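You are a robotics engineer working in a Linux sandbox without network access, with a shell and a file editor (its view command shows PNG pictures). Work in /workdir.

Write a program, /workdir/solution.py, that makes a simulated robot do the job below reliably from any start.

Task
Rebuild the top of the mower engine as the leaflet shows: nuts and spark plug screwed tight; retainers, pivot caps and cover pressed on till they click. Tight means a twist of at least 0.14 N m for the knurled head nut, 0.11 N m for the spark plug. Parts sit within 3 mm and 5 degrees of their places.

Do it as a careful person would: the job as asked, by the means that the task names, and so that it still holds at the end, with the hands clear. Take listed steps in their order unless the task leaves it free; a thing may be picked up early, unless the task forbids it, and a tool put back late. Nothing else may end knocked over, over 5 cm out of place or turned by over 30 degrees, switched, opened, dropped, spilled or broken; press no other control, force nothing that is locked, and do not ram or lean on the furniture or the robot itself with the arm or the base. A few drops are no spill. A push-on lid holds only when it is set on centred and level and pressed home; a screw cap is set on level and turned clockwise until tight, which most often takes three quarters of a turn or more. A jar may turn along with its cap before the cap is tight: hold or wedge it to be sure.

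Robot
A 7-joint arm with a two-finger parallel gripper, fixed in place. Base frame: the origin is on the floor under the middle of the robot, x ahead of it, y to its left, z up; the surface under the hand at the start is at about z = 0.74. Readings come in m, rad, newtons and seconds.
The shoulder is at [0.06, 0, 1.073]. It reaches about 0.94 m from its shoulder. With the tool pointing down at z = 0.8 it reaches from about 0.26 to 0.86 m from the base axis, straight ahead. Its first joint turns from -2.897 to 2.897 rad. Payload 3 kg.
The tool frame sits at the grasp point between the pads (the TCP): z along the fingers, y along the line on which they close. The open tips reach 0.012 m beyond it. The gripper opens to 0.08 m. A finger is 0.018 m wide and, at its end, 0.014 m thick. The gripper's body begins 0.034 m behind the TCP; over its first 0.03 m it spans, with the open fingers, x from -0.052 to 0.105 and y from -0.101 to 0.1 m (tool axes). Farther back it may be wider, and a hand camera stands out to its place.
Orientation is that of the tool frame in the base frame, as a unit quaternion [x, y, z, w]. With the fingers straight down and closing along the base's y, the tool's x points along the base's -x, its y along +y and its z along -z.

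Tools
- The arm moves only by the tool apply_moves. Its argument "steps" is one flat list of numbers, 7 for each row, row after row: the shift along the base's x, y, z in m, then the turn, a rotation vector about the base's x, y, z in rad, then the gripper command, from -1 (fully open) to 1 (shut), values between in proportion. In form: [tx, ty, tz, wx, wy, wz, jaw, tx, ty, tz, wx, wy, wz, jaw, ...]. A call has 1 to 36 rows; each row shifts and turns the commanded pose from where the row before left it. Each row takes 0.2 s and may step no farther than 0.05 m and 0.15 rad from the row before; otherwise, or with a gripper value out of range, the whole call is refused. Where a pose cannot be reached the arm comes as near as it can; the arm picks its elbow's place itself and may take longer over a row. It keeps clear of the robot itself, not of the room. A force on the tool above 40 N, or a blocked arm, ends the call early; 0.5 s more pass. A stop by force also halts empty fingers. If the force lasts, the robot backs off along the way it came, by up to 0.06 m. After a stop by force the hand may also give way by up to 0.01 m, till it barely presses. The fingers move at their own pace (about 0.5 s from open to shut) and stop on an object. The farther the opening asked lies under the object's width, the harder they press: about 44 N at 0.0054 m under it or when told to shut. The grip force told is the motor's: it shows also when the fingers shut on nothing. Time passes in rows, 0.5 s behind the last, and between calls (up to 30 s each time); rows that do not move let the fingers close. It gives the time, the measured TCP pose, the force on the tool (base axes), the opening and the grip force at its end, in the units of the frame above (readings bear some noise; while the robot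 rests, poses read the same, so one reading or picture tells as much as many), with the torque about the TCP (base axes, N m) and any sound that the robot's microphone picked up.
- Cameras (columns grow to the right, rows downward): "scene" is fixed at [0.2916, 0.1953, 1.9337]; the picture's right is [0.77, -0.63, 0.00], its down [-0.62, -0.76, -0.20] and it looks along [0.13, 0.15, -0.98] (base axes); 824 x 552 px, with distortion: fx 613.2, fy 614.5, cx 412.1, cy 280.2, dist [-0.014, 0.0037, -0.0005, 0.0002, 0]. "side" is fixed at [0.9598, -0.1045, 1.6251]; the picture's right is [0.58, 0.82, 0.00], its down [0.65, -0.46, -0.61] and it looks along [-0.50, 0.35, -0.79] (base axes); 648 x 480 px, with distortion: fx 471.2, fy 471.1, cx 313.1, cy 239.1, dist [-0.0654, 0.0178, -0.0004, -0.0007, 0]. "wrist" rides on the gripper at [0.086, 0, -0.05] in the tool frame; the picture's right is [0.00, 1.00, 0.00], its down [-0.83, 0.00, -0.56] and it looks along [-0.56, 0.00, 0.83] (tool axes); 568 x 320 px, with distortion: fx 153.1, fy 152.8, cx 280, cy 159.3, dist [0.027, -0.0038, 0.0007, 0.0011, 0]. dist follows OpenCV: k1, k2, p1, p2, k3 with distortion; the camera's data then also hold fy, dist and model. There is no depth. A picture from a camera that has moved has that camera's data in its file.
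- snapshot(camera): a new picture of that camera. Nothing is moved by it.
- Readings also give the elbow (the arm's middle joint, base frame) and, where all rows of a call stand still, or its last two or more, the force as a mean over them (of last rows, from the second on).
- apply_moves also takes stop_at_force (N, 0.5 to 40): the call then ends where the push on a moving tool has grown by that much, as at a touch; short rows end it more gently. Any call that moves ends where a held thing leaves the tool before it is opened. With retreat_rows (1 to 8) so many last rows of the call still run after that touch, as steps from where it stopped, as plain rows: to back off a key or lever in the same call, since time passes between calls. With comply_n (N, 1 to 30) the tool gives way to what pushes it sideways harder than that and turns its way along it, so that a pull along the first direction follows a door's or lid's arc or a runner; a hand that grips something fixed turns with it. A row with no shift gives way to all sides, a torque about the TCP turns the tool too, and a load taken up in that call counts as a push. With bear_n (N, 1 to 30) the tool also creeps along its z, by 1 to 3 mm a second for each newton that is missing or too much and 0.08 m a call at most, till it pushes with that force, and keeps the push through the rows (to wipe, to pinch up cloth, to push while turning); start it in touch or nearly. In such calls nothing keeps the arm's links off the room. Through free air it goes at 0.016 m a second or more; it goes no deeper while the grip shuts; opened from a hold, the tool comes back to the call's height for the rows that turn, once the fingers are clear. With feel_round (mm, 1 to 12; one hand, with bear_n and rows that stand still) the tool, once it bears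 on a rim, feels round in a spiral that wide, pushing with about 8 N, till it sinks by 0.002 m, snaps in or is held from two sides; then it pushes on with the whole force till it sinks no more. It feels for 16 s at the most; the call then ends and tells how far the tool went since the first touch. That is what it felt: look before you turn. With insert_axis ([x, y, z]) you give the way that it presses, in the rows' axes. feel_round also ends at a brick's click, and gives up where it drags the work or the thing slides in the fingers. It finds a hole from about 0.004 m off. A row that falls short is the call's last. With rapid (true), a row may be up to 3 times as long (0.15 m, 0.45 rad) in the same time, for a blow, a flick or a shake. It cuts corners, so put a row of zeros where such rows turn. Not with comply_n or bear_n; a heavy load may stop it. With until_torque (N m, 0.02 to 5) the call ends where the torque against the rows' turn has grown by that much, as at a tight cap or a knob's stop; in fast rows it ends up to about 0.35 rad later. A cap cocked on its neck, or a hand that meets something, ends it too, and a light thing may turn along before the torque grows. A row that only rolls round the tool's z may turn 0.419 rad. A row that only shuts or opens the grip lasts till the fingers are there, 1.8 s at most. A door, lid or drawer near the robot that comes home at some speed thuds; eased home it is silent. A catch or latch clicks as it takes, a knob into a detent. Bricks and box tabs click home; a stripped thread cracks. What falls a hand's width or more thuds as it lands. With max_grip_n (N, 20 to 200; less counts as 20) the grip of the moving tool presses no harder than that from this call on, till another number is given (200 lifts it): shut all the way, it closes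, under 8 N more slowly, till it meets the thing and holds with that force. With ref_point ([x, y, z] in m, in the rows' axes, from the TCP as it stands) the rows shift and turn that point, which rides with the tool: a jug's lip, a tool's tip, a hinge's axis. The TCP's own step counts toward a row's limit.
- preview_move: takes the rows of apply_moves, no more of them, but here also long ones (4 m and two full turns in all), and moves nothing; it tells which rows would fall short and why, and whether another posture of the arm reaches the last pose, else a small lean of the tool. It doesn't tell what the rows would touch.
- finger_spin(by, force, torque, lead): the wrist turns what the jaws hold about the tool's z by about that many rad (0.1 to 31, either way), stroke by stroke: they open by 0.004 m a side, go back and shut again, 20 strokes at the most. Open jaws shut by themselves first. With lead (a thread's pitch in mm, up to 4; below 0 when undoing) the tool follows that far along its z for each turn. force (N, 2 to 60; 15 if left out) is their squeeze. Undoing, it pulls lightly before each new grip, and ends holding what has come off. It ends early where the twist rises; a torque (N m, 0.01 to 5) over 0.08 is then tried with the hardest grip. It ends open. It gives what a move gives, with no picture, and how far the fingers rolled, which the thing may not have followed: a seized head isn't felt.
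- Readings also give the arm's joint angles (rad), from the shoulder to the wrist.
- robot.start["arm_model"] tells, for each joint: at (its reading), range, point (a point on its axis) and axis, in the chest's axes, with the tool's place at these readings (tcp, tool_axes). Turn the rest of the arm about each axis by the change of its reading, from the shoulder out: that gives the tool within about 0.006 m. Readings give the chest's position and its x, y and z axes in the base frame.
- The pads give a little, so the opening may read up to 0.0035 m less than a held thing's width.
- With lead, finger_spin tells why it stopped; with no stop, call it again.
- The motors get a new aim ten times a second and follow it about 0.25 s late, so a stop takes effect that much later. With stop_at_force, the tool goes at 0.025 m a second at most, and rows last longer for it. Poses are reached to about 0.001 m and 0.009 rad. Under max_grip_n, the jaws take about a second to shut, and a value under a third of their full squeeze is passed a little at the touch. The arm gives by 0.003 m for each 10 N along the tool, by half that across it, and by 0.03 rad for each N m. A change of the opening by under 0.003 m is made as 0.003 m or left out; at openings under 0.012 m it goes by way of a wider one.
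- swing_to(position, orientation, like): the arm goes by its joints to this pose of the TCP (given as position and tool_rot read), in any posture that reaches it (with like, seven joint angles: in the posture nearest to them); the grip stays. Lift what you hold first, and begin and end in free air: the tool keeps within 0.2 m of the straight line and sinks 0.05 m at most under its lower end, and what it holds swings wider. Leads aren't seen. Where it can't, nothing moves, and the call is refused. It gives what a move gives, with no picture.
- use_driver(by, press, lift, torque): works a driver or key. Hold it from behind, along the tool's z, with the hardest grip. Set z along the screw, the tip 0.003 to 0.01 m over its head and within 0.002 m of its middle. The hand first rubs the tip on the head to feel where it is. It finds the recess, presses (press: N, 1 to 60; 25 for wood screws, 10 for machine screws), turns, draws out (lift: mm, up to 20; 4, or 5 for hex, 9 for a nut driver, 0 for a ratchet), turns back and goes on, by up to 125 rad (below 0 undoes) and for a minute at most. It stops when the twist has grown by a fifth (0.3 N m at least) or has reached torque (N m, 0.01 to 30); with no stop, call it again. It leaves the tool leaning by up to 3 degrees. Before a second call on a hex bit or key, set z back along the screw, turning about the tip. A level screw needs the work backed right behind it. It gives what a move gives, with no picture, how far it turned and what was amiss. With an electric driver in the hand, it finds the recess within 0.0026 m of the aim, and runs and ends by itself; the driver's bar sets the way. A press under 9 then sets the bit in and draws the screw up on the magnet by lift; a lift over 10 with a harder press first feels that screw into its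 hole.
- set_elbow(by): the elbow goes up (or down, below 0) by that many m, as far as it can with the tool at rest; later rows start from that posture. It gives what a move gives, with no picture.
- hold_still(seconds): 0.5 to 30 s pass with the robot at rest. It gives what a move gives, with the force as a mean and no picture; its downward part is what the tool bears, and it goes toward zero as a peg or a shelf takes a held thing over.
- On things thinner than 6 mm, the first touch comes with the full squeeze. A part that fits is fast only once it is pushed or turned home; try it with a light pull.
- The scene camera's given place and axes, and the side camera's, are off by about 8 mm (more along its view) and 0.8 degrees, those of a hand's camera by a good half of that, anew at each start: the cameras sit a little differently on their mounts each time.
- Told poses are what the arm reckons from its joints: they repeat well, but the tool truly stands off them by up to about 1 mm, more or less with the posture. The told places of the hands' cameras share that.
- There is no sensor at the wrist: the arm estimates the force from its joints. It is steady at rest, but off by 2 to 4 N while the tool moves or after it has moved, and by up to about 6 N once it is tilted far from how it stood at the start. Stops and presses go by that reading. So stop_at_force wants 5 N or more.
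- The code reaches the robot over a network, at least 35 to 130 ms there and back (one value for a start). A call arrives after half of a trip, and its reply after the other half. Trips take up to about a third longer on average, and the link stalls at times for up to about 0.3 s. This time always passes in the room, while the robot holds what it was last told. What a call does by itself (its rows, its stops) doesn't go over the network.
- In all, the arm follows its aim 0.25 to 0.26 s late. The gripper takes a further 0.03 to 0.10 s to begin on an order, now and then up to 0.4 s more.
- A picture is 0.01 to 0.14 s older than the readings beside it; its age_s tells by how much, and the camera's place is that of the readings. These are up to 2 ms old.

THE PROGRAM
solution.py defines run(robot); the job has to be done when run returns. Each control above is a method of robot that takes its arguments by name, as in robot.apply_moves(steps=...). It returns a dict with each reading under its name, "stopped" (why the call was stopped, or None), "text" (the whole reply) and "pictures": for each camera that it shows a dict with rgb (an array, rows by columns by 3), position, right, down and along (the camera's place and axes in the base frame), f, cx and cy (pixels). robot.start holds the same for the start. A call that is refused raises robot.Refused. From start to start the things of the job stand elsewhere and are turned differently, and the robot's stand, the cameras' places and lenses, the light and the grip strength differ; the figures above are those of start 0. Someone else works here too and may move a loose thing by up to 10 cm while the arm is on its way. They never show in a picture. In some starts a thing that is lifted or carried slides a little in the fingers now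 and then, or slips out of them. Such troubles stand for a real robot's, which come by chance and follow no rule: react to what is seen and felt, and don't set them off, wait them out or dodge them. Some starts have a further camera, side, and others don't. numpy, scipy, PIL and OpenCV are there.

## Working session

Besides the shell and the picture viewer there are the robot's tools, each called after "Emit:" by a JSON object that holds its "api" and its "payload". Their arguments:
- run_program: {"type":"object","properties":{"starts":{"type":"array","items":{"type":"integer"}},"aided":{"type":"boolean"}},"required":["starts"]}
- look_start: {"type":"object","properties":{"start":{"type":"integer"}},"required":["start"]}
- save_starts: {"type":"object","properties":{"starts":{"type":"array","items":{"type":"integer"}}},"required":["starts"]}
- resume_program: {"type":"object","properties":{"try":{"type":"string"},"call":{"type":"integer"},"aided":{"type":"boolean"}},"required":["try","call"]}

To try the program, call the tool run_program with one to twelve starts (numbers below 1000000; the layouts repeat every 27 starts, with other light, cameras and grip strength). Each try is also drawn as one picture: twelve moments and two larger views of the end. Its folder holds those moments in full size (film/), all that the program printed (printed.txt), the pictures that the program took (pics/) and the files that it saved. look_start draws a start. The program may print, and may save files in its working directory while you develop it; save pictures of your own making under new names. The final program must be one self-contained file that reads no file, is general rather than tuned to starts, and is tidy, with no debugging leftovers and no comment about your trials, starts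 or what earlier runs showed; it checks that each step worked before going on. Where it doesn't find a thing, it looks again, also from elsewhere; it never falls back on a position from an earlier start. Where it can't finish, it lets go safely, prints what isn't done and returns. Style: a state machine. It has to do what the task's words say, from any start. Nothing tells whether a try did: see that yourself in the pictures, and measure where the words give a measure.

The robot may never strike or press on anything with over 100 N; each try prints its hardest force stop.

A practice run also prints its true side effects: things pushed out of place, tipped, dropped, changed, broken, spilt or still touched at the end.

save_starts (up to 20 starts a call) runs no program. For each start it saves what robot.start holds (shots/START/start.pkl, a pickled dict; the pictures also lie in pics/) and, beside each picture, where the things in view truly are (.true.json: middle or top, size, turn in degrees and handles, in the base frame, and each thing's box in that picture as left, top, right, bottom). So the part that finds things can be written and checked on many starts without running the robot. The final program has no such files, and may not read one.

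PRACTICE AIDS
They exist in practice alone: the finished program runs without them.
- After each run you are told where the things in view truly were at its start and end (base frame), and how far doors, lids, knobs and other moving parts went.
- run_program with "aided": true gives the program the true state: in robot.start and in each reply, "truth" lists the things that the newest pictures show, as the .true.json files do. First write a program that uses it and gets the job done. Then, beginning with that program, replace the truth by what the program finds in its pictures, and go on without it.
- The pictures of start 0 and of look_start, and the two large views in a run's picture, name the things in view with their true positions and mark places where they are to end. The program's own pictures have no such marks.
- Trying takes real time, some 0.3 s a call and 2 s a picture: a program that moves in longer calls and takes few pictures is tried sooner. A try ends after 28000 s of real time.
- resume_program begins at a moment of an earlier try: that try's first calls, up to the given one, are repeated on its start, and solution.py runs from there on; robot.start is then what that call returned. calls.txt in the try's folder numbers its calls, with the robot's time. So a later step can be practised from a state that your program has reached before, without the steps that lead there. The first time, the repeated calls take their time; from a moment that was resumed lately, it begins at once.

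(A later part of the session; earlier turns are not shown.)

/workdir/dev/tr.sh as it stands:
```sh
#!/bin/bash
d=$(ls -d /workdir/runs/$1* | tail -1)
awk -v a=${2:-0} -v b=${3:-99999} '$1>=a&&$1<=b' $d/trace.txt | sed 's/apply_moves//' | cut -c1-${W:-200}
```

```bash
cd /workdir; cat src/a_base.py src/c_view.py src/d_fit.py; cat dev/lib.py dev/ed.py
```

```text
"""Rebuilds the top of a mower engine: gasket, head, nuts, plug, valve gear and cover.

Lengths are metres in the robot's base frame, except for the drawings of the parts and of the
hand, which are in millimetres. The engine's frame has its origin in the middle of the bore, +y
toward the push rod holes and +z up; the gasket and the head use the same frame.
"""
import itertools
from contextlib import suppress
from copy import copy
from dataclasses import dataclass, field, replace
from enum import Enum, auto

import cv2
import numpy as np
from scipy import ndimage
from scipy.spatial.transform import Rotation

MM = 1e-3
DEG = np.pi / 180
UP = np.array([0.0, 0.0, 1.0])


class Trouble(Exception):
    """A step did not work; the state machine decides what comes next."""


# ------------------------------------------------------------------------------------------------
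# Poses
# ------------------------------------------------------------------------------------------------

def turn(axis, angle):
    return Rotation.from_rotvec(np.multiply(axis, angle)).as_matrix()


def rotvec(matrix):
    return Rotation.from_matrix(matrix).as_rotvec()


def wrap(angle, period=2 * np.pi):
    return (angle + period / 2) % period - period / 2


def unit(v):
    return np.asarray(v, float) / (np.linalg.norm(v, axis=-1, keepdims=True) + 1e-12)


def heading(angle):
    return np.array([np.cos(angle), np.sin(angle), 0.0])


def pointing(yaw, pitch=0.0):
    """Tool axes with the camera looking toward yaw and the fingers leant that way by pitch."""
    return turn(UP, yaw) @ turn([0, -1, 0], pitch) @ np.diag([-1.0, 1.0, -1.0])


def bearing(R):
    """The yaw toward which the camera of a tool with these axes looks."""
    return Pose(UP, R @ pointing(0).T).yaw


class Pose:
    """A place p and axes R; pose(x, y, z) is the point with these local millimetres."""

    def __init__(self, p, R=np.eye(3)):
        self.p, self.R = np.array(p, float), np.array(R, float)

    @staticmethod
    def flat(x, y, z, yaw=0.0):
        return Pose([x, y, z], turn(UP, yaw))

    @property
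    def yaw(self):
        return np.arctan2(self.R[1, 0] - self.R[0, 1], self.R[0, 0] + self.R[1, 1])

    @property
    def tilt(self):
        return np.arccos(np.clip(self.R[2, 2], -1, 1))

    def __call__(self, x=0.0, y=0.0, z=0.0):
        return self.p + self.R @ [x, y, z] * MM

    def __matmul__(self, other):
        return Pose(self.p + self.R @ other.p, self.R @ other.R)

    def inverse(self):
        return Pose(-self.R.T @ self.p, self.R.T)

    def points(self, local):
        return self.p + np.asarray(local) @ self.R.T * MM

    def local(self, points):
        return (np.asarray(points) - self.p) @ self.R / MM

    def shifted(self, shift):
        return Pose(self.p + shift, self.R)

    def raised(self, millimetres):
        return self.shifted(UP * millimetres * MM)

    def moved(self, x=0.0, y=0.0, z=0.0, yaw=0.0):
        return Pose(self(x, y, z), self.R @ turn(UP, yaw))

    def level(self):
        return Pose(self.p, turn(UP, self.yaw))

    def spun(self, angle, about=None):
        """Turned about the upright line through a point, or through its own place."""
        about = self.p if about is None else about
        return Pose(about + turn(UP, angle) @ (self.p - about), turn(UP, angle) @ self.R)


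def apart(a, b):
    """Horizontal distance in millimetres."""
    return float(np.linalg.norm((np.asarray(a) - b)[:2])) / MM


# ------------------------------------------------------------------------------------------------
# Pictures
# ------------------------------------------------------------------------------------------------

class View:
    """One picture with its lens and place. mount is the camera's offset from its told place."""

    def __init__(self, picture, mount=None, hand=None, gap=80.0):
        self.rgb = np.asarray(picture["rgb"], np.float32)
        self.height, self.width = self.rgb.shape[:2]
        self.focal = np.array([picture["f"], picture.get("fy", picture["f"])])
        self.centre = np.array([picture["cx"], picture["cy"]])
        self.lens = np.array(picture.get("dist", np.zeros(5)), float)
        axes = np.transpose([picture[k] for k in ("right", "down", "along")])
        self.told = Pose(picture["position"], Rotation.from_matrix(axes).as_matrix())
        self.mount = np.zeros(6) if mount is None else mount
        self.hand, self.gap = hand, gap
        self.widest = 1.08 * np.linalg.norm([self.width, self.height] / self.focal) / 2
        self.cache = {}

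    @property
    def camera(self):
        return self.told @ Pose(self.mount[:3], turn(self.mount[3:], 1))

    def pixels(self, points, camera=None):
        """Where the points show; those outside the lens's field go far off the picture."""
        d = (camera or self.camera).local(points)
        xy = d[..., :2] / np.maximum(d[..., 2:], 1e-3)
        r = np.sum(xy * xy, -1, keepdims=True)
        outside = r > self.widest ** 2
        r = np.minimum(r, self.widest ** 2)
        k1, k2, p1, p2, k3 = self.lens
        bent = (xy * (1 + r * (k1 + r * (k2 + r * k3)) + 2 * xy[..., :1] * p2 + 2 * xy[..., 1:] * p1)
                + r * [p2, p1])
        return np.where(outside, xy / np.maximum(1, abs(xy).max(-1, keepdims=True) / 20), bent) * self.focal + self.centre

    def rays(self, pixels):
        matrix = np.array([[self.focal[0], 0, self.centre[0]], [0, self.focal[1], self.centre[1]],
                           [0, 0, 1]])
        xy = cv2.undistortPoints(np.asarray(pixels, float).reshape(-1, 1, 2), matrix, self.lens)
        return unit(np.c_[xy[:, 0], np.ones(len(xy))] @ self.camera.R.T)

    def on_plane(self, pixels, z):
        rays, eye = self.rays(pixels), self.camera.p
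        return eye + rays * ((z - eye[2]) / np.minimum(rays[:, 2:], -1e-3))

    def sample(self, image, pixels, border=0.0):
        at = np.asarray(pixels, np.float32)
        flat = at.reshape(-1, at.shape[-2] if at.ndim > 2 else 1, 2)
        got = cv2.remap(image, flat, None, cv2.INTER_LINEAR, borderValue=(border,) * 4)
        return got.reshape(at.shape[:-1] + image.shape[2:])

    def paint(self, mask, points, value=0.0, grow=0):
        """Fills the outline of a convex set of points."""
        a, b = np.triu_indices(len(points), 1)
        share = np.linspace(0, 1, 9)[:, None, None]
        points = (points[a] * share + points[b] * (1 - share)).reshape(-1, 3)
        points = points[self.camera.local(points)[:, 2] > 5]
        if len(points) > 2:
            hull = cv2.convexHull(np.int32(self.pixels(points) * 16))
            cv2.fillConvexPoly(mask, hull, value, shift=4)
            if grow:
                cv2.polylines(mask, [hull], True, value, 2 * grow, shift=4)

    @property
    def open(self):
        """1 where the picture shows the room, 0 at its border and on the robot's own fingers."""
        if "open" not in self.cache:
            mask = np.zeros((self.height, self.width), np.float32)
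            mask[3:-3, 3:-3] = 1
            if self.hand is not None:
                for side, piece in itertools.product((-1, 1), FINGER_OUTLINE):
                    corners = (piece + [0, self.gap / 2, 0]) * [1, side, 1]
                    self.paint(mask, self.hand.points(corners), grow=1)
                mask[int(self.pixels(self.hand(24, 0, -34))[1]) - 6:] = 0
            self.cache["open"] = mask
        return self.cache["open"]

    @property
    def tint(self):
        """Redness, blueness and lightness as logarithms, zero for the table's wood."""
        if "tint" not in self.cache:
            r, g, b = np.moveaxis(np.log(self.rgb + 6), 2, 0)
            tint = np.dstack([r - g, b - g, (r + g) / 2])
            wood = (tint[..., 0] > 0.12) & (tint[..., 0] < 0.35) & (tint[..., 1] < -0.33)
            base = np.median(tint[wood], axis=0) if wood.mean() > 0.02 else (0.22, -0.43, 5.1)
            self.cache["tint"] = (tint - base).astype(np.float32)
        return self.cache["tint"]

    def coloured(self, *names):
        """1 where the nearest of the COLOURS is one of these."""
        if "colour" not in self.cache:
            self.cache["colour"] = np.argmin([np.sum(((self.tint - tint) * [1, 1, 0.3]) ** 2, -1)
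                                              for tint in COLOURS.values()], 0)
        return np.float32([name in names for name in COLOURS])[self.cache["colour"]]

    def clear_of(self, solids):
        """Like open, but also 0 where one of the solids stands in the way."""
        mask = self.open.copy()
        for solid in solids:
            self.paint(mask, solid.corners(), grow=1)
        return mask

    def without(self, solids):
        """The same picture, with what these solids cover left out."""
        view = copy(self)
        view.cache = dict(self.cache, open=self.clear_of(solids))
        return view


COLOURS = {"wood": (0, 0, 0), "shade": (0.02, -0.02, -0.6), "pale": (-0.04, 0.16, 0.05),
           "grey": (-0.2, 0.36, 0), "black": (-0.16, 0.35, -1.2), "blue": (-0.32, 0.72, -1.1),
           "brass": (0.08, -0.5, -0.3), "copper": (0.36, -0.2, -0.35), "red": (0.5, 0.06, -0.45)}


FINGER_OUTLINE = [box_points((-9.5, 0, -7), (9.5, 14.5, 12.5)),
                  np.vstack([box_points((-10, 7, -7), (10, 15, -6)),
                             box_points((-11, 12, -36), (11, 28, -34))])]


class Sheet:
    """A square grid of points on a level plane, on which pictures are laid out from above."""

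    def __init__(self, views, middle, half, step, hiding=()):
        self.views, self.middle, self.step = views, np.array(middle, float), step
        self.size = 2 * int(half / step) + 1
        self.points = self.point(*np.indices((self.size, self.size)))
        self.layers = []
        for view in views:
            pixels = view.pixels(self.points)
            distance = np.linalg.norm(self.points - view.camera.p, axis=-1)
            steep = (view.camera.p[2] - self.middle[2]) / distance
            weight = view.sample(view.clear_of(hiding), pixels) * (steep > 0.4) / distance ** 3
            self.layers.append((view, pixels, np.float32(weight)))
        self.weight = sum(weight for _, _, weight in self.layers)
        self.seen = np.float32(self.weight > 0)

    def point(self, i, j):
        offset = np.stack(np.broadcast_arrays(i - self.size // 2, j - self.size // 2, 0), -1)
        return self.middle + offset * self.step * MM

    def blend(self, image_of):
        return sum(view.sample(image_of(view), pixels) * weight
                   for view, pixels, weight in self.layers) / (self.weight + 1e-9)

    def share(self, *colours):
        return self.blend(lambda view: view.coloured(*colours))

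    def mean(self, image, stencil):
        """The mean of the image under the stencil at each cell, and how much of it is in sight."""
        stencil = np.float32(stencil) / np.sum(stencil)
        seen = cv2.filter2D(self.seen, -1, stencil, borderType=cv2.BORDER_CONSTANT)
        return cv2.filter2D(image, -1, stencil, borderType=cv2.BORDER_CONSTANT) / (seen + 1e-3), seen

    def offsets(self, reach):
        """Offsets (mm) of the cells of a stencil from its middle."""
        cells = np.arange(-int(reach / self.step) - 1, int(reach / self.step) + 2) * self.step
        return np.stack(np.meshgrid(cells, cells, [0.0], indexing="ij"), -1)[:, :, 0]


# ------------------------------------------------------------------------------------------------
# Fitting a drawing to pictures. A drawing is a function of the eye's place in the part's frame. It
# gives rows of point, outward direction, tangent and sign (+1: lighter outside, 0: any contrast).
# ------------------------------------------------------------------------------------------------

def edge_rows(points, outward, tangent, sign):
    points = np.atleast_2d(points)
    return np.column_stack([points, np.broadcast_to(outward, points.shape),
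                            np.broadcast_to(tangent, points.shape), np.full(len(points), sign)])


def ring(x, y, z, radius, count=24):
    angle = np.arange(count) * 2 * np.pi / count
    return np.c_[x + radius * np.cos(angle), y + radius * np.sin(angle), np.full(count, z)]


def circle(x, y, z, radius, count, sign):
    outward = ring(0, 0, 0, 1, count)
    return edge_rows(ring(x, y, z, radius, count), outward, np.cross(UP, outward), sign)


def line(a, b, outward, count, sign):
    share = (np.arange(count)[:, None] + 0.5) / count
    return edge_rows(a + share * np.subtract(b, a), outward, unit(np.subtract(b, a)), sign)


def frame(x0, x1, y0, y1, z, corner, count, sign=0):
    """The straight parts of a rectangle's outline."""
    return np.vstack([line((x0 + corner, y0, z), (x1 - corner, y0, z), (0, -1, 0), count, sign),
                      line((x0 + corner, y1, z), (x1 - corner, y1, z), (0, 1, 0), count, sign),
                      line((x0, y0 + corner, z), (x0, y1 - corner, z), (-1, 0, 0), count, sign),
                      line((x1, y0 + corner, z), (x1, y1 - corner, z), (1, 0, 0), count, sign)])


def rounded(x0, x1, y0, y1, z, corner, count):
    """A rectangle's whole outline with its round corners."""
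    arcs = circle(0, 0, z, corner, 16, 0)[np.arange(16) % 4 > 0]
    arcs[:, :2] += np.where(arcs[:, :2] > 0, [x1 - corner, y1 - corner], [x0 + corner, y0 + corner])
    return np.vstack([frame(x0, x1, y0, y1, z, corner, count), arcs])


def flanks(x, y, radius, bottom, top, eye, count):
    """The two side edges of an upright cylinder."""
    toward = np.arctan2(eye[1] - y, eye[0] - x)
    spread = np.arccos(min(radius / np.hypot(eye[0] - x, eye[1] - y), 0.99))
    return np.vstack([line((x, y, bottom) + radius * out, (x, y, top) + radius * out, out, count, 0)
                      for out in (heading(toward - spread), heading(toward + spread))])


def turned(*profile):
    """Points on a solid of revolution round z, from (radius, z) pairs."""
    return np.vstack([ring(0, 0, z, radius) for radius, z in profile])


def slab(x0, x1, y0, y1, z0, z1, corner):
    """Points on a box with rounded upright edges."""
    return np.vstack([ring(x, y, z, corner, 16) for x in (x0 + corner, x1 - corner)
                      for y in (y0 + corner, y1 - corner) for z in (z0, z1)])


def outline(bodies, eye, spacing, sign=0):
    """The silhouette of a union of convex bodies, each given as points."""
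    ahead = unit(np.vstack(bodies).mean(0) - eye)
    across = unit(np.cross(ahead, np.eye(3)[np.argmin(abs(ahead))]))
    basis = np.c_[across, np.cross(ahead, across)]

    def flat(points):
        return np.float32(1000 * ((points - eye) @ basis) / ((points - eye) @ ahead)[:, None])

    hulls = [body[cv2.convexHull(flat(body), returnPoints=False)[:, 0]] for body in bodies]
    rows = []
    for hull in hulls:
        steps = np.roll(hull, -1, 0) - hull
        ends = np.cumsum(np.linalg.norm(np.cross(steps, unit(hull - eye)), axis=1)) + 1e-9
        along = np.arange(spacing / 2, ends[-1], spacing)
        k = np.searchsorted(ends, along)
        points = hull[k] + steps[k] * (1 - (ends[k] - along) / np.diff(ends, prepend=0)[k])[:, None]
        outward = unit(np.cross(steps[k], points - eye))
        outward *= np.sign(np.sum(outward * (points - hull.mean(0)), 1))[:, None]
        free = np.ones(len(points), bool)
        for other in (flat(h) for h in hulls if h is not hull):
            free &= [cv2.pointPolygonTest(other, tuple(map(float, q)), False) < 0
                     for q in flat(points + 0.5 * outward)]
        rows.append(edge_rows(points, outward, unit(steps[k]), sign)[free])
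    return np.vstack(rows)


def edge_normals(view, pose, rows, camera=None):
    """Each row's pixel and the outward direction of its edge in the picture."""
    at, out, along = view.pixels(pose.points(np.stack(
        [rows[:, :3], rows[:, :3] + 0.1 * rows[:, 3:6], rows[:, :3] + 0.1 * rows[:, 6:9]])), camera)
    normal = unit((along - at)[:, ::-1] * [-1, 1])
    return at, normal * np.sign(np.sum((out - at) * normal, 1))[:, None]


def edge_strength(change, sign):
    return np.where(sign == 0, np.linalg.norm(change, axis=-1) / 1.73, change.mean(-1) * sign)


def find_edges(view, pose, rows, reach, camera):
    """The strongest edge within reach (pixels) of each row: pixel, normal and weight."""
    at, normal = edge_normals(view, pose, rows, camera)
    offsets = np.arange(-reach - 1.5, reach + 1.51, 0.25)
    probes = at[:, None] + offsets[:, None] * normal[:, None]
    profile = view.sample(view.rgb, probes)
    slope = ndimage.gaussian_filter1d(profile, 1.8, axis=1, order=1)[:, 5:-5] * 4
    strength = edge_strength(slope, rows[:, 9:]) * 100 / (profile.mean((1, 2))[:, None] + 30)
    k = np.argmax(strength * (1 - 0.3 * (offsets[5:-5] / reach) ** 2), 1)
    k = np.clip(k, 1, strength.shape[1] - 2)
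    a, b, c = (strength[np.arange(len(k)), k + i] for i in (-1, 0, 1))
    shift = offsets[5:-5][k] + 0.25 * np.clip(0.5 * (a - c) / np.minimum(a - 2 * b + c, -1e-6), -2, 2)
    seen = view.sample(view.open, probes[:, [5, len(offsets) // 2, -6]]).min(1) > 0.99
    found = seen & (b > 2) & (b > 0.97 * np.maximum(a, c))
    return at + normal * shift[:, None], normal, found * np.minimum(b / 9, 1), seen


def contrast(view, poses, rows, colour=""):
    """How well the picture shows the drawing's edges, and its colour inside them, at many poses."""
    sides = np.stack([rows[:, :3] - rows[:, 3:6] * 2, rows[:, :3] + rows[:, 3:6] * 2])
    at = view.pixels(np.array([pose.points(sides) for pose in poses]))
    inner, outer = np.moveaxis(view.sample(view.rgb, at), 1, 0)
    own = view.sample(view.coloured(colour), at)
    strength = edge_strength(outer - inner, rows[:, 9]) / ((outer + inner).mean(-1) / 2 + 30)
    return np.mean((np.clip(strength / 0.2, -0.5, 1) + own[:, 0] - own[:, 1])
                   * view.sample(view.open, at).min(1), 1)


FLAT = (0.02, 0.02, 0, 0, 0, 0.3)
FLAT_ANY_HEIGHT = (0.02, 0.02, 0.02, 0, 0, 0.3)
FREE = (0.02, 0.02, 0.02, 0.2, 0.2, 0.3)
ROUND = (0.02, 0.02, 0, 0, 0, 0)
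WIDE_SEARCH = (11, 8, 6, 4, 3, 2, 1.5)


@dataclass
class Fit:
    pose: Pose
    match: float    # share of the edges in sight that lie where the drawing has them
    seen: float     # share of the drawing that is in sight
    mount: np.ndarray


def fit(views, drawing, pose, freedom, reaches=(5, 3, 2, 1.5), axes=np.eye(3), calibrate=False):
    """Moves pose till the drawing lies on the pictures' edges.

    freedom is how far it is expected to shift along and turn about the given axes (0: not at
    all). With calibrate the offset of the camera on its mount is found along with it.
    """
    count = len(views)
    spread = np.r_[freedom, np.full(6, 0.01 * calibrate), np.tile(np.repeat([3e-4, 6e-4], 3), count)]
    spread = np.maximum(spread, 1e-8)
    x = np.zeros(len(spread))

    def placed(x):
        return Pose(pose.p + axes @ x[:3], turn(axes @ x[3:6], 1) @ pose.R)

    def camera(x, i):
        offset = views[i].mount + x[6:12] + x[12 + 6 * i:18 + 6 * i]
        return views[i].told @ Pose(offset[:3], turn(offset[3:], 1))

    def misses(x, i):
        at, normal = edges[i][:2]
        return np.sum((views[i].pixels(placed(x).points(rows[i][:, :3]), camera(x, i)) - at) * normal, 1)

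    for reach in reaches:
        rows = [drawing(placed(x).local(view.camera.p)) for view in views]
        edges = [find_edges(view, placed(x), rows[i], reach, camera(x, i))
                 for i, view in enumerate(views)]
        slopes = []
        for i in range(count):
            here, slope = misses(x, i), np.zeros((len(rows[i]), len(x)))
            for j in np.flatnonzero(spread[:6] > 1e-8).tolist() + list(range(6, 12)):
                slope[:, j] = (misses(x + 1e-6 * np.eye(len(x))[j], i) - here) / 1e-6
            slope[:, 12 + 6 * i:18 + 6 * i] = slope[:, 6:12]
            slopes.append(slope)
        slope, trust = np.vstack(slopes), np.concatenate([e[2] for e in edges])
        miss = np.concatenate([misses(x, i) for i in range(count)])
        for width in np.array([1, 0.7, 0.5, 0.35, 0.35]) * reach:
            weight = trust / (1 + (miss / width) ** 2) ** 2 / 0.35 ** 2
            step = -np.linalg.solve(slope.T @ (slope * weight[:, None]) + np.diag(spread ** -2.0),
                                    slope.T @ (weight * miss) + x / spread ** 2)
            x, miss = x + step, miss + slope @ step
    seen = np.concatenate([e[3] for e in edges])
    return Fit(placed(x), np.sum((abs(miss) < 0.7) & (trust > 0)) / max(seen.sum(), 1), seen.mean(),
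               views[0].mount + x[6:12])


import glob,os,sys,pickle
sys.path.insert(0,'/workdir/dev')
_src=''.join(open(f).read() for f in sorted(glob.glob('/workdir/src/*.py')))
open('/workdir/tmp/_all.py','w').write(_src)
exec(compile(_src,'/workdir/tmp/_all.py','exec'))
from u import load,truth,grid
def handof(r): return Pose(r['position'],Rotation.from_quat(r['tool_rot']).as_matrix())
def u8(a): return np.clip(a,0,255).astype(np.uint8)
def label(im,t,xy=(4,16),c=(255,255,0),s=.55): cv2.putText(im,str(t),tuple(int(v) for v in xy),0,s,c,1,cv2.LINE_AA); return im
from rec import views as rawviews
def getviews(run,tag=None,mount=None):
    return [View(p,mount,handof(r),r['finger_gap']*1000) for t,r,p in rawviews(run) if tag is None or t==tag]
def overlay(v,drawing,pose,half=90,size=400,c=(0,0,0)):
    cw=pose(*c); eye=v.camera.p; d=np.linalg.norm(cw-eye); az=(cw-eye)/d; ax=unit(v.camera.R[:,0]-az*(az@v.camera.R[:,0])); ay=np.cross(az,ax)
    a=(np.arange(size)-(size-1)/2)*2*half*MM/size; U,W=np.meshgrid(a,a)
    im=u8(cv2.remap(v.rgb,v.pixels(cw+U[...,None]*ax+W[...,None]*ay).astype(np.float32),None,cv2.INTER_CUBIC))
    if drawing:
        X=pose.points(drawing(pose.local(eye))[:,:3])-eye
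        for q in np.stack([X@ax,X@ay],1)/(X@az)[:,None]*d*size/2/(half*MM)+(size-1)/2: cv2.circle(im,tuple(int(t*16) for t in q),14,(0,255,0),-1,cv2.LINE_AA,4)
    return im
SURVEY={}
for _d in sorted(glob.glob('/workdir/runs/03[789]_*')+glob.glob('/workdir/runs/040_*')):
    _s=int(_d.split('start')[1])
    if _s not in (30,40,41): SURVEY[_s%27]=os.path.basename(_d)
def alltruth(L):
    T={}
    for s in (L,L+27):
        if os.path.exists(f'/workdir/shots/{s}'):
            for t in truth(s): T[(t['name'],tuple(np.round(t['centre'],2)))]=t
    return list(T.values())
def calib(L):
    p,R,m=pickle.load(open('/workdir/tmp/cal.pkl','rb'))[L]; return Pose(p,R),m
def survey(L,tags=('survey','over')):
    deck,m=calib(L); return deck,[v for t in tags for v in getviews(SURVEY[L],t,m)]
def plane(deck,x0,x1,y0,y1,z,step):
    X,Y=np.meshgrid(np.arange(x0,x1,step),np.arange(y1,y0,-step)); return deck.points(np.stack([X,Y,X*0+z],-1))
def things(L):
    K={k.name:k for k in (BLOCK,LEAFLET,HOLDER)+LOOSE}
    return [Thing(K[n],Pose(p,R)) for n,p,R in pickle.load(open(f'/workdir/tmp/things{L}.pkl','rb'))]
import devkit
devkit.G=globals(); note=devkit.note; checkpoint=lambda job:None
KINDS={k.name:k for k in list(globals().values()) if isinstance(k,Kind) and not k.righted}
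def rundir(run): return sorted(glob.glob(f'/workdir/runs/{run}*'))[-1]
def loadjob(run,call):
    f=sorted(glob.glob(rundir(run)+'/ck/%04d_*'%call))[0]; return pickle.load(open(f,'rb'))
def shots(run):
    out=[]
    for t,r,p in rawviews(run):
        c=r['ctx']; v=View(p,c and c['mount'],handof(r),r['finger_gap']*1000); v.tag=t; v.call=r['call']; v.truth=r['truth']
        v.step=v.load=None
        if c:
            v.deck=c['deck'] and Pose(*c['deck']); v.load=c['load'] and Thing(KINDS[c['load'][0]],Pose(*c['load'][1:])); v.step=STEPS[-c['step']] if c['step'] else None
            v.things=[Thing(KINDS[n],Pose(a,b)) for n,a,b,m in c['things']]; v.mounted=[t for t,e in zip(v.things,c['things']) if e[3]]
        out.append(v)
    return out
def full(v,drawing=None,pose=None,k=2.5):
    im=cv2.resize(u8(v.rgb),None,fx=k,fy=k,interpolation=cv2.INTER_CUBIC)
    if drawing:
        for q in v.pixels(pose.points(drawing(pose.local(v.camera.p))[:,:3])): cv2.circle(im,tuple(int(t*16) for t in (q+.5)*k-.5),20,(0,255,0),-1,cv2.LINE_AA,4)
    return im
def sub(f,a,b,n=1):
    import glob
    f=glob.glob(f'/workdir/src/{f}_*.py')[0] if len(f)<=2 else f
    s=open(f).read(); assert a in s,(f,a); assert n==0 or s.count(a)==1,(f,a,s.count(a)); open(f,'w').write(s.replace(a,b))
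def redef(f,name,new):
    """replace a def (function or method) by new text"""
    import glob,re
    f=glob.glob(f'/workdir/src/{f}_*.py')[0]
    L=open(f).read().split('\n'); k=[i for i,l in enumerate(L) if re.match(r' *def %s\('%name,l)]; assert len(k)==1,(name,k); k=k[0]
    ind=len(L[k])-len(L[k].lstrip()); e=k+1
    while e<len(L) and (not L[e].strip() or len(L[e])-len(L[e].lstrip())>ind): e+=1
    while not L[e-1].strip(): e-=1
    L[k:e]=new.strip('\n').split('\n') if new.strip() else []
    open(f,'w').write('\n'.join(L))
```

```bash
cd /workdir; cat dev/t.sh dev/n.sh; dev/t.sh 055_start23 8 3 | cut -c1-220; echo ------; dev/t.sh 055_start25 10 2 | cut -c1-220; echo ------; dev/t.sh 055_start4 6 2 | cut -c1-220
```

```text
#!/bin/bash
# notes before each trouble:  t.sh RUN [lines] [max troubles]
d=$(ls -d /workdir/runs/$1* | tail -1)
grep -v "== \|stall\|torque grew\|slow cpu" $d/notes.txt | sed 's/; the commanded pose.*//' | grep -m ${3:-99} -B${2:-3} "TROUBLE" | cut -c1-${W:-170}
#!/bin/bash
# notes of a run from a call on:  n.sh RUN [from] [to]
d=$(ls -d /workdir/runs/$1* | tail -1)
awk -v a=${2:-0} -v b=${3:-99999} '{n=substr($1,2)+0} n>=a&&n<=b' $d/notes.txt | grep -v "== CHECK\|== FASTEN\|== PREPARE\|slow cpu\|== MOUNT" | sed 's/ cpu=.*//; s/; the commanded pose.*//' | cut -c1-${W:-190}
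[508 v40 t862] load nut held=0.74 match=0.34 seen=0.76 slide=8.5
[512 v40 t868] lower above=8.0 off=(-0.06,-0.95) force=(1.20,1.70,-0.20)
[513 v40 t869] lower above=8.0 off=(-0.06,-0.95) force=(1.10,1.20,0.00)
[516 v40 t878] pull risen=0.00 force=(3.0,11.0,-11.5)
[594 v41 t1019] inspect nut None 0 match=0.97 seen=1.00 at=(-0.07,-0.49,0.00) turn=0.00 share=0.83
[594 v41 t1019] relocate spark plug at=(212.3,115.1,-150.0)
[598 v42 t1026] sight spark plug match=0.62 seen=1.00 share=0.53 moved=3.7
[604 v42 t1034] grip spark plug gap=22.0 force=29.9 miss=(1.09,-0.00,0.80) cost=19.0
[606 v42 t1039] TROUBLE there is no room to put the spark plug down 
[607 v42 t1042] TROUBLE there is no room to put the spark plug down 
[608 v42 t1046] TROUBLE there is no room to put the spark plug down 
------
[421 v36 t782] lower above=6.9 off=(0.15,0.16) force=(-2.9,2.6,3.5)
[422 v36 t783] lower above=6.9 off=(0.15,0.16) force=(-2.8,2.8,3.3)
[425 v36 t791] pull risen=0.00 force=(4.7,4.4,-4.9)
[550 v37 t985] inspect nut None 0 match=0.81 seen=1.00 at=(0.28,0.03,0.00) turn=0.00 share=0.80
[550 v37 t985] relocate nut at=(207.4,-150.1,-160.0)
[554 v38 t1003] sight nut match=0.83 seen=1.00 share=0.96 moved=1.37
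[560 v39 t1025] sight nut match=0.92 seen=1.00 share=0.97 moved=0.51
[566 v40 t1047] sight nut match=0.92 seen=1.00 share=0.97 moved=0.13
[572 v41 t1069] sight nut match=0.89 seen=1.00 share=0.97 moved=0.32
[578 v42 t1091] sight nut match=0.92 seen=1.00 share=0.97 moved=0.41
[578 v42 t1091] TROUBLE the nut keeps moving 
[579 v42 t1094] relocate nut at=(207.2,-151.3,-160.0)
[585 v43 t1119] sight nut match=0.84 seen=1.00 share=0.96 moved=0.44
[591 v44 t1141] sight nut match=0.87 seen=1.00 share=0.96 moved=0.27
[597 v45 t1163] sight nut match=0.95 seen=1.00 share=0.96 moved=0.27
[603 v46 t1185] sight nut match=0.95 seen=1.00 share=0.97 moved=0.30
[609 v47 t1207] sight nut match=0.92 seen=1.00 share=0.95 moved=0.09
[609 v47 t1207] TROUBLE the nut keeps moving 
------
[83 v18 t149] measure gasket's stand match=0.78 seen=0.41 at=(-0.37,-1.70,0.00) turn=(0.00,0.00,-0.32)
[83 v18 t149] offset left=(-7.0,-2.9,0.00) yaw=1.62
[88 v18 t156] gasket touch above=0.60
[92 v19 t161] measure gasket match=0.92 seen=1.00 at=(-0.30,0.80,-0.57) turn=(0.56,-0.09,-0.18)
[92 v19 t161] measure gasket's stand match=0.68 seen=0.53 at=(-0.14,-0.47,0.00) turn=(0.00,0.00,0.06)
[92 v19 t161] offset left=(-0.94,-1.76,0.00) yaw=1.37
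[92 v19 t161] TROUBLE there is no room to scoop the gasket up 
[96 v20 t167] measure gasket match=0.93 seen=1.00 at=(-0.02,-0.17,0.30) turn=(-0.15,0.10,0.02)
[96 v20 t167] measure gasket's stand match=0.69 seen=0.53 at=(0.01,-0.10,0.00) turn=(0.00,0.00,0.04)
[96 v20 t167] offset left=(-0.91,-1.72,0.00) yaw=1.35
[96 v20 t167] TROUBLE there is no room to scoop the gasket up 
```

```bash
cd /workdir; python tmp/ms.py rocker 054 055 | cut -c1-230
```

```text
054_10 938 g15.4 h0.79 L-1.20 i0.84
054_10 981 g15.4 h0.80 SL1.89/0.81 L1.50 i0.78
054_13 1238 g15.4 h0.77 L1.10 i0.65
054_13 1274 g15.4 h0.85 L-0.40 i0.77
054_14 997 g15.3 h0.87 L-0.60 i0.67
054_14 1039 g15.3 h0.86 L-0.30 i0.69
054_3 918 g15.2 h0.86 SL-0.60/0.93 L-0.20 i0.81
054_3 951 g15.2 h0.93 L-0.40 i0.69
054_5 990 g15.4 h0.73 L-0.30 i0.81
054_5 1027 g15.4 h0.79 L-0.60 i0.75
054_9 834 g15.2 h0.93 L-0.20 i0.84
054_9 854 g15.2 h0.79 L-0.10 i0.75
055_15 965 g15.2 h0.64 L-0.50 i0.75
055_15 1009 g15.2 h0.79 L14.8 L14.7 F-0.50(-1.16,-0.96) i0.62
055_18 1132 g15.3 h0.64 L-0.10 i0.81
055_18 1152 g15.3 h0.50 SL-3.0/0.71 L2.7 L2.6 F2.8(-1.83,0.41) TROUBLE
055_18 1163 g15.3 h0.57 SL3.9/0.60 L18.9 L18.9 F2.9(-0.52,-0.58) TROUBLE
055_18 1170 g15.3 h0.64 L2.6 L2.6 F2.7(-1.72,-0.49) TROUBLE
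055_18 1180 g15.3 h0.71 L2.6 L2.7 F2.7(-1.92,-0.49) TROUBLE
055_18 1187 g15.3 h0.71 L2.6 L2.6 F2.7(-1.73,-0.29) TROUBLE
055_18 1195 g15.3 h0.64 L2.6 L2.7 F2.5(-1.53,-0.19) i0.75
055_19 876 g15.3 h0.79 L-0.20 i0.72
055_19 915 g15.3 h0.86 L-0.70 i0.75
055_20 960 g15.3 h0.57 SL0.24/0.64 L-0.40 i0.69
055_20 995 g15.3 h0.79 L-0.60 i0.84
055_22 1048 g15.3 TROUBLE
055_22 1073 g15.3 h0.86 L15.3 L0.30 i0.55 i0.73
055_22 1097 g15.3 h0.57 SL0.55/0.64 L15.3 L15.1 F-0.40(-0.31,0.46) i0.74
055_24 921 g15.3 h0.69 SL0.44/0.75 L15.8 L15.9 F-0.30(-2.8,0.23) i0.70
055_24 945 g15.3 h0.73 SL0.19/0.87 L14.4 L14.6 F-0.40(-1.85,0.23) i0.67
055_4 1051 g15.3 TROUBLE
055_4 1074 g15.1 h0.57 L-0.80 i0.69
055_4 1112 g15.1 h0.64 SL12.4/0.65 L11.6 L1.80 i0.78
```

```bash
cd /workdir; cat src/b_kin.py | sed -n 1,153p; ls runs/055_start25/ck | sed -n '20,40p' | tr '\n' ' '; dev/tr.sh 055_start25 550 562 | cut -c1-250
```

```text
# ------------------------------------------------------------------------------------------------
# The arm's shape and its joints
# ------------------------------------------------------------------------------------------------

def lattice(xs, ys, zs, radius):
    return np.array([(x, y, z, radius) for x in xs for y in ys for z in zs], float)


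# Balls (x, y, z, radius) in the tool frame. FINGER is the +y finger with the jaws shut.
FINGER = np.vstack([lattice((-9, 0, 9), (0, 7, 14), (12,), 0)]
                   + [lattice((-4.5, 4.5), (4.5, thick - 4.5), (z,), 4.6) for z, thick in
                      ((7, 14), (1, 14.5), (-5, 16), (-12, 19), (-19, 22), (-26, 25), (-32, 27))])
HAND = np.vstack([lattice(np.linspace(-22, 22, 5), np.linspace(-100, 100, 21), (-35,), 1),
                  lattice((-14, 14), np.linspace(-88, 88, 9), (-52, -76), 16),
                  lattice((0,), np.linspace(-70, 70, 7), (-98,), 33),
                  lattice((-42,), (-12, 0, 12), (-50, -65, -80), 12),
                  lattice((-52,), (-22, 0, 22), (-40,), 0),
                  lattice((93,), (0,), (-61,), 24), lattice((45, 70), (-8, 8), (-72, -95), 20),
                  lattice((0,), (0,), (-140, -175, -210, -245), 49)])
# Balls along the forearm (toward the wrist, along the wrist's hinge, radius) from the wrist.
FOREARM = np.array([(-384, 0, 62), (-340, 0, 60), (-300, 0, 58), (-260, 0, 58), (-220, 8, 56),
                    (-185, 35, 46), (-150, 68, 38), (-115, 82, 38), (-80, 86, 40), (-45, 84, 46),
                    (0, 74, 56), (0, 35, 52), (0, -5, 54)], float)


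def hand_balls(gap, care):
    """The hand's balls at this opening, each swollen by the room that it wants around it."""
    finger = FINGER + [0, gap / 2, 0, 1.5]
    return np.vstack([finger, finger * [1, -1, 1, 1], HAND + [0, 0, 0, care]])


class Chain:
    """Forward and inverse kinematics from the robot's own description, for many poses at once."""

    JOINT_ROOM = np.array([0.1, 0.1, 0.1, 0.1, 0.1, 0.1, 0.2])
    MOST_EFFORT = 5000      # solutions that a search for one move may ask for

    def __init__(self, start):
        model = start["arm_model"]
        chest = Pose(start["chest position"], np.transpose(start["chest axes"]))
        self.at = np.array(model["at"])
        self.low, self.high = np.transpose(model["range"])
        self.point = chest.points(np.array(model["point"]) / MM)
        self.axis = unit(np.array(model["axis"]) @ chest.R.T)
        self.tool = chest @ Pose(model["tcp"], Rotation.from_matrix(
            np.transpose(model["tool_axes"])).as_matrix())
        self.shoulder = self.point[1]
        self.effort = 0
        self.cross = np.array([np.cross(np.eye(3), a) for a in self.axis])

    def azimuth(self, p):
        return np.arctan2(p[..., 1] - self.shoulder[1], p[..., 0] - self.shoulder[0])

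    def radius(self, p):
        return np.linalg.norm((p - self.shoulder)[..., :2], axis=-1)

    def forward(self, q):
        """Tool places, tool axes, joint points and joint axes for the postures q."""
        R, t = np.tile(np.eye(3), (len(q), 1, 1)), np.zeros((len(q), 3))
        points, axes = [], []
        for point, axis, K, angle in zip(self.point, self.axis, self.cross, (q - self.at).T):
            points.append(R @ point + t)
            axes.append(R @ axis)
            angle = angle[:, None, None]
            R = R @ (np.eye(3) + np.sin(angle) * K + (1 - np.cos(angle)) * (K @ K))
            t = points[-1] - R @ point
        return R @ self.tool.p + t, R @ self.tool.R, np.stack(points, 1), np.stack(axes, 1)

    def guess(self, p, R):
        """A plain elbow-up posture near each pose, with the last joint inside its range."""
        azimuth = self.azimuth(p - 0.2 * R[:, :, 2])
        q = np.tile([0.0, 0.4, 0.0, 1.8, 0.0, 0.94, 0.0], (len(p), 1))
        q[:, 0] = azimuth
        ahead = self.forward(q)[1]
        roll = np.arctan2(np.sum(R[:, :, 0] * ahead[:, :, 1] - R[:, :, 1] * ahead[:, :, 0], 1),
                          np.sum(R[:, :, 0] * ahead[:, :, 0] + R[:, :, 1] * ahead[:, :, 1], 1))
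        middle = (self.low[6] + self.high[6]) / 2
        q[:, 6] = middle + wrap(roll - middle)
        return q

    def solve(self, poses, swivel=None, seed=None):
        """Postures for these poses, and which are good; swivel leans the elbow's hinge."""
        self.effort += 1
        if self.effort % self.MOST_EFFORT == 0:
            raise Trouble("no way for the arm was found")
        p, R = np.array([pose.p for pose in poses]), np.array([pose.R for pose in poses])
        q = self.guess(p, R) if seed is None else seed
        if swivel is None:
            swivel = self.forward(q)[3][:, 3, 2]
        for _ in range(40):
            at, axes_now, points, axes = self.forward(q)
            error = np.c_[p - at, 0.3 * rotvec(R @ axes_now.transpose(0, 2, 1)),
                          0.1 * (swivel - axes[:, 3, 2])]
            if abs(error).max() < 2e-5:
                break
            lean = np.cross(axes, axes[:, 3:4])[:, :, 2:] * (np.arange(7) < 3)[:, None]
            J = np.concatenate([np.cross(axes, at[:, None] - points), 0.3 * axes, 0.1 * lean], 2)
            step = np.linalg.solve(J @ J.transpose(0, 2, 1) + 1e-4 * np.eye(7),
                                   J @ error[:, :, None])[:, :, 0]
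            step /= np.maximum(1, abs(step).max(1, keepdims=True) / 0.4)
            q = np.clip(q + step, self.low + self.JOINT_ROOM, self.high - self.JOINT_ROOM)
        return q, (abs(error[:, :6]).max(1) < 5e-4) & (q[:, 3] > 0.62)

    def arm_balls(self, q):
        """Centres (posture, ball, 3) and radii of balls that cover the forearm and the wrist."""
        _, _, points, axes = self.forward(q)
        wrist, along, hinge = points[:, 5, None], axes[:, 4, None], axes[:, 5, None]
        centres = wrist + (FOREARM[:, :1] * along + FOREARM[:, 1:2] * hinge) * MM
        elbow = points[:, 3, None] + np.array([[-55], [55]]) * axes[:, 3, None] * MM
        return np.concatenate([centres, elbow], 1), np.r_[FOREARM[:, 2], 62, 62]


# ------------------------------------------------------------------------------------------------
# Obstacles
# ------------------------------------------------------------------------------------------------

def box_points(low, high):
    return np.array(list(itertools.product(*zip(low, high))), float)


class Solid:
    """A box between two corners in a pose's frame, swollen sideways by a radius."""

    def __init__(self, pose, low, high, radius=0.0):
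        low, high = np.array(low, float), np.array(high, float)
        self.pose = Pose(pose(*(low + high) / 2), pose.R)
        self.half, self.radius = (high - low) / 2, radius
        self.reach = np.linalg.norm(self.half) + radius

    def corners(self):
        half = self.half + [self.radius, self.radius, 0]
        return self.pose.points(box_points(-half, half))

    def distance(self, points):
        """Signed distance in millimetres."""
        d = abs(self.pose.local(points)) - self.half
        side = (np.hypot(np.maximum(d[..., 0], 0), np.maximum(d[..., 1], 0))
                + np.minimum(np.maximum(d[..., 0], d[..., 1]), 0) - self.radius)
        return (np.hypot(np.maximum(side, 0), np.maximum(d[..., 2], 0))
                + np.minimum(np.maximum(side, d[..., 2]), 0))


def room(solids, centres, radii, enough=40.0):
    """Least free space (mm, at most enough) between each set of balls and the solids."""
    least = np.full(len(centres), enough)
    low, high = centres.min((0, 1)), centres.max((0, 1))
    for solid in solids:
        nearest = np.clip(solid.pose.p, low, high)
        if np.linalg.norm(nearest - solid.pose.p) / MM < solid.reach + radii.max() + enough:
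            least = np.minimum(least, (solid.distance(centres) - radii).min(1))
    return least


0300_MOUNT.pkl 0314_FASTEN.pkl 0382_CHECK.pkl 0383_FETCH.pkl 0383_PREPARE.pkl 0404_FETCH.pkl 0413_MOUNT.pkl 0427_FASTEN.pkl 0549_CHECK.pkl 0550_FETCH.pkl 0550_PREPARE.pkl 0578_RECOVER.pkl 0579_FETCH.pkl 0579_PREPARE.pkl 0609_RECOVER.pkl 0610_FETCH.pkl 0610_PREPARE.pkl 0640_RECOVER.pkl 0641_SURVEY.pkl 0671_FETCH.pkl 0671_PREPARE.pkl 551  n6  t992.4 p[0.4704, 0.2505, 1.0744] F[-3.0, 2.1, 1.1] T[-0.05, -0.41, -0.03] g0.0238 0.2 q[0.332, -0.204, 0.208, 2.286, 0.047, 1.056, -2.089] 
552 swing_to n0  t997.9 p[0.6353, 0.2319, 1.0829] F[-2.2, 1.2, 1.6] T[-0.05, -0.1, 0.09] g0.0238 0.0 q[-0.63, 0.866, 1.452, 1.539, -0.733, 1.618, 0.838] 
553  n16  t1002.9 p[0.3081, 0.1002, 0.8038] F[-2.3, 1.8, 2.5] T[-0.14, -0.36, 0.14] g0.0281 0.1 q[-0.302, -0.019, 0.716, 3.005, 0.274, 0.325, 0.145] 
555  n4 {'stop_at_force': 12} t1008.2 p[0.3084, 0.1002, 0.8028] F[-3.4, 1.0, 3.3] T[0.02, -0.46, 0.14] g0.0281 0.0 q[-0.304, -0.012, 0.716, 3.005, 0.264, 0.318, 0.152] 
556  n27 {'stop_at_force': 12} t1014.3 p[0.3304, 0.1001, 0.9206] F[-0.3, 2.5, 0.4] T[-0.2, -0.19, -0.12] g0.0281 0.2 q[-0.195, -0.525, 0.607, 2.922, 0.45, 0.89, 0.002] 
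557  n9  t1016.8 p[0.4176, 0.1317, 1.0744] F[-3.4, 1.3, 2.7] T[-0.08, -0.39, -0.06] g0.0281 0.1 q[-0.293, -0.49, 0.56, 2.449, 0.295, 1.306, 0.091] 
558 swing_to n0  t1019.8 p[0.6344, 0.2344, 1.0827] F[-0.7, 2.9, 1.6] T[-0.3, 0.03, 0.1] g0.0281 0.1 q[-0.623, 0.867, 1.449, 1.534, -0.73, 1.62, 0.838] 
559  n16  t1024.9 p[0.3064, 0.1007, 0.8038] F[-1.3, 2.9, 3.0] T[-0.23, -0.1, 0.1] g0.0281 0.0 q[-0.291, -0.023, 0.716, 3.014, 0.274, 0.311, 0.161] 
561  n4 {'stop_at_force': 12} t1030.3 p[0.3072, 0.1006, 0.8035] F[-1.9, 2.4, 3.2] T[-0.24, -0.15, -0.02] g0.0281 0.0 q[-0.297, -0.019, 0.712, 3.007, 0.257, 0.323, 0.161] 
562  n27 {'stop_at_force': 12} t1036.4 p[0.3284, 0.1011, 0.921] F[0.5, 2.8, 0.7] T[-0.35, 0.12, 0.04] g0.0281 0.1 q[-0.188, -0.529, 0.606, 2.922, 0.449, 0.897, 0.0] 
```

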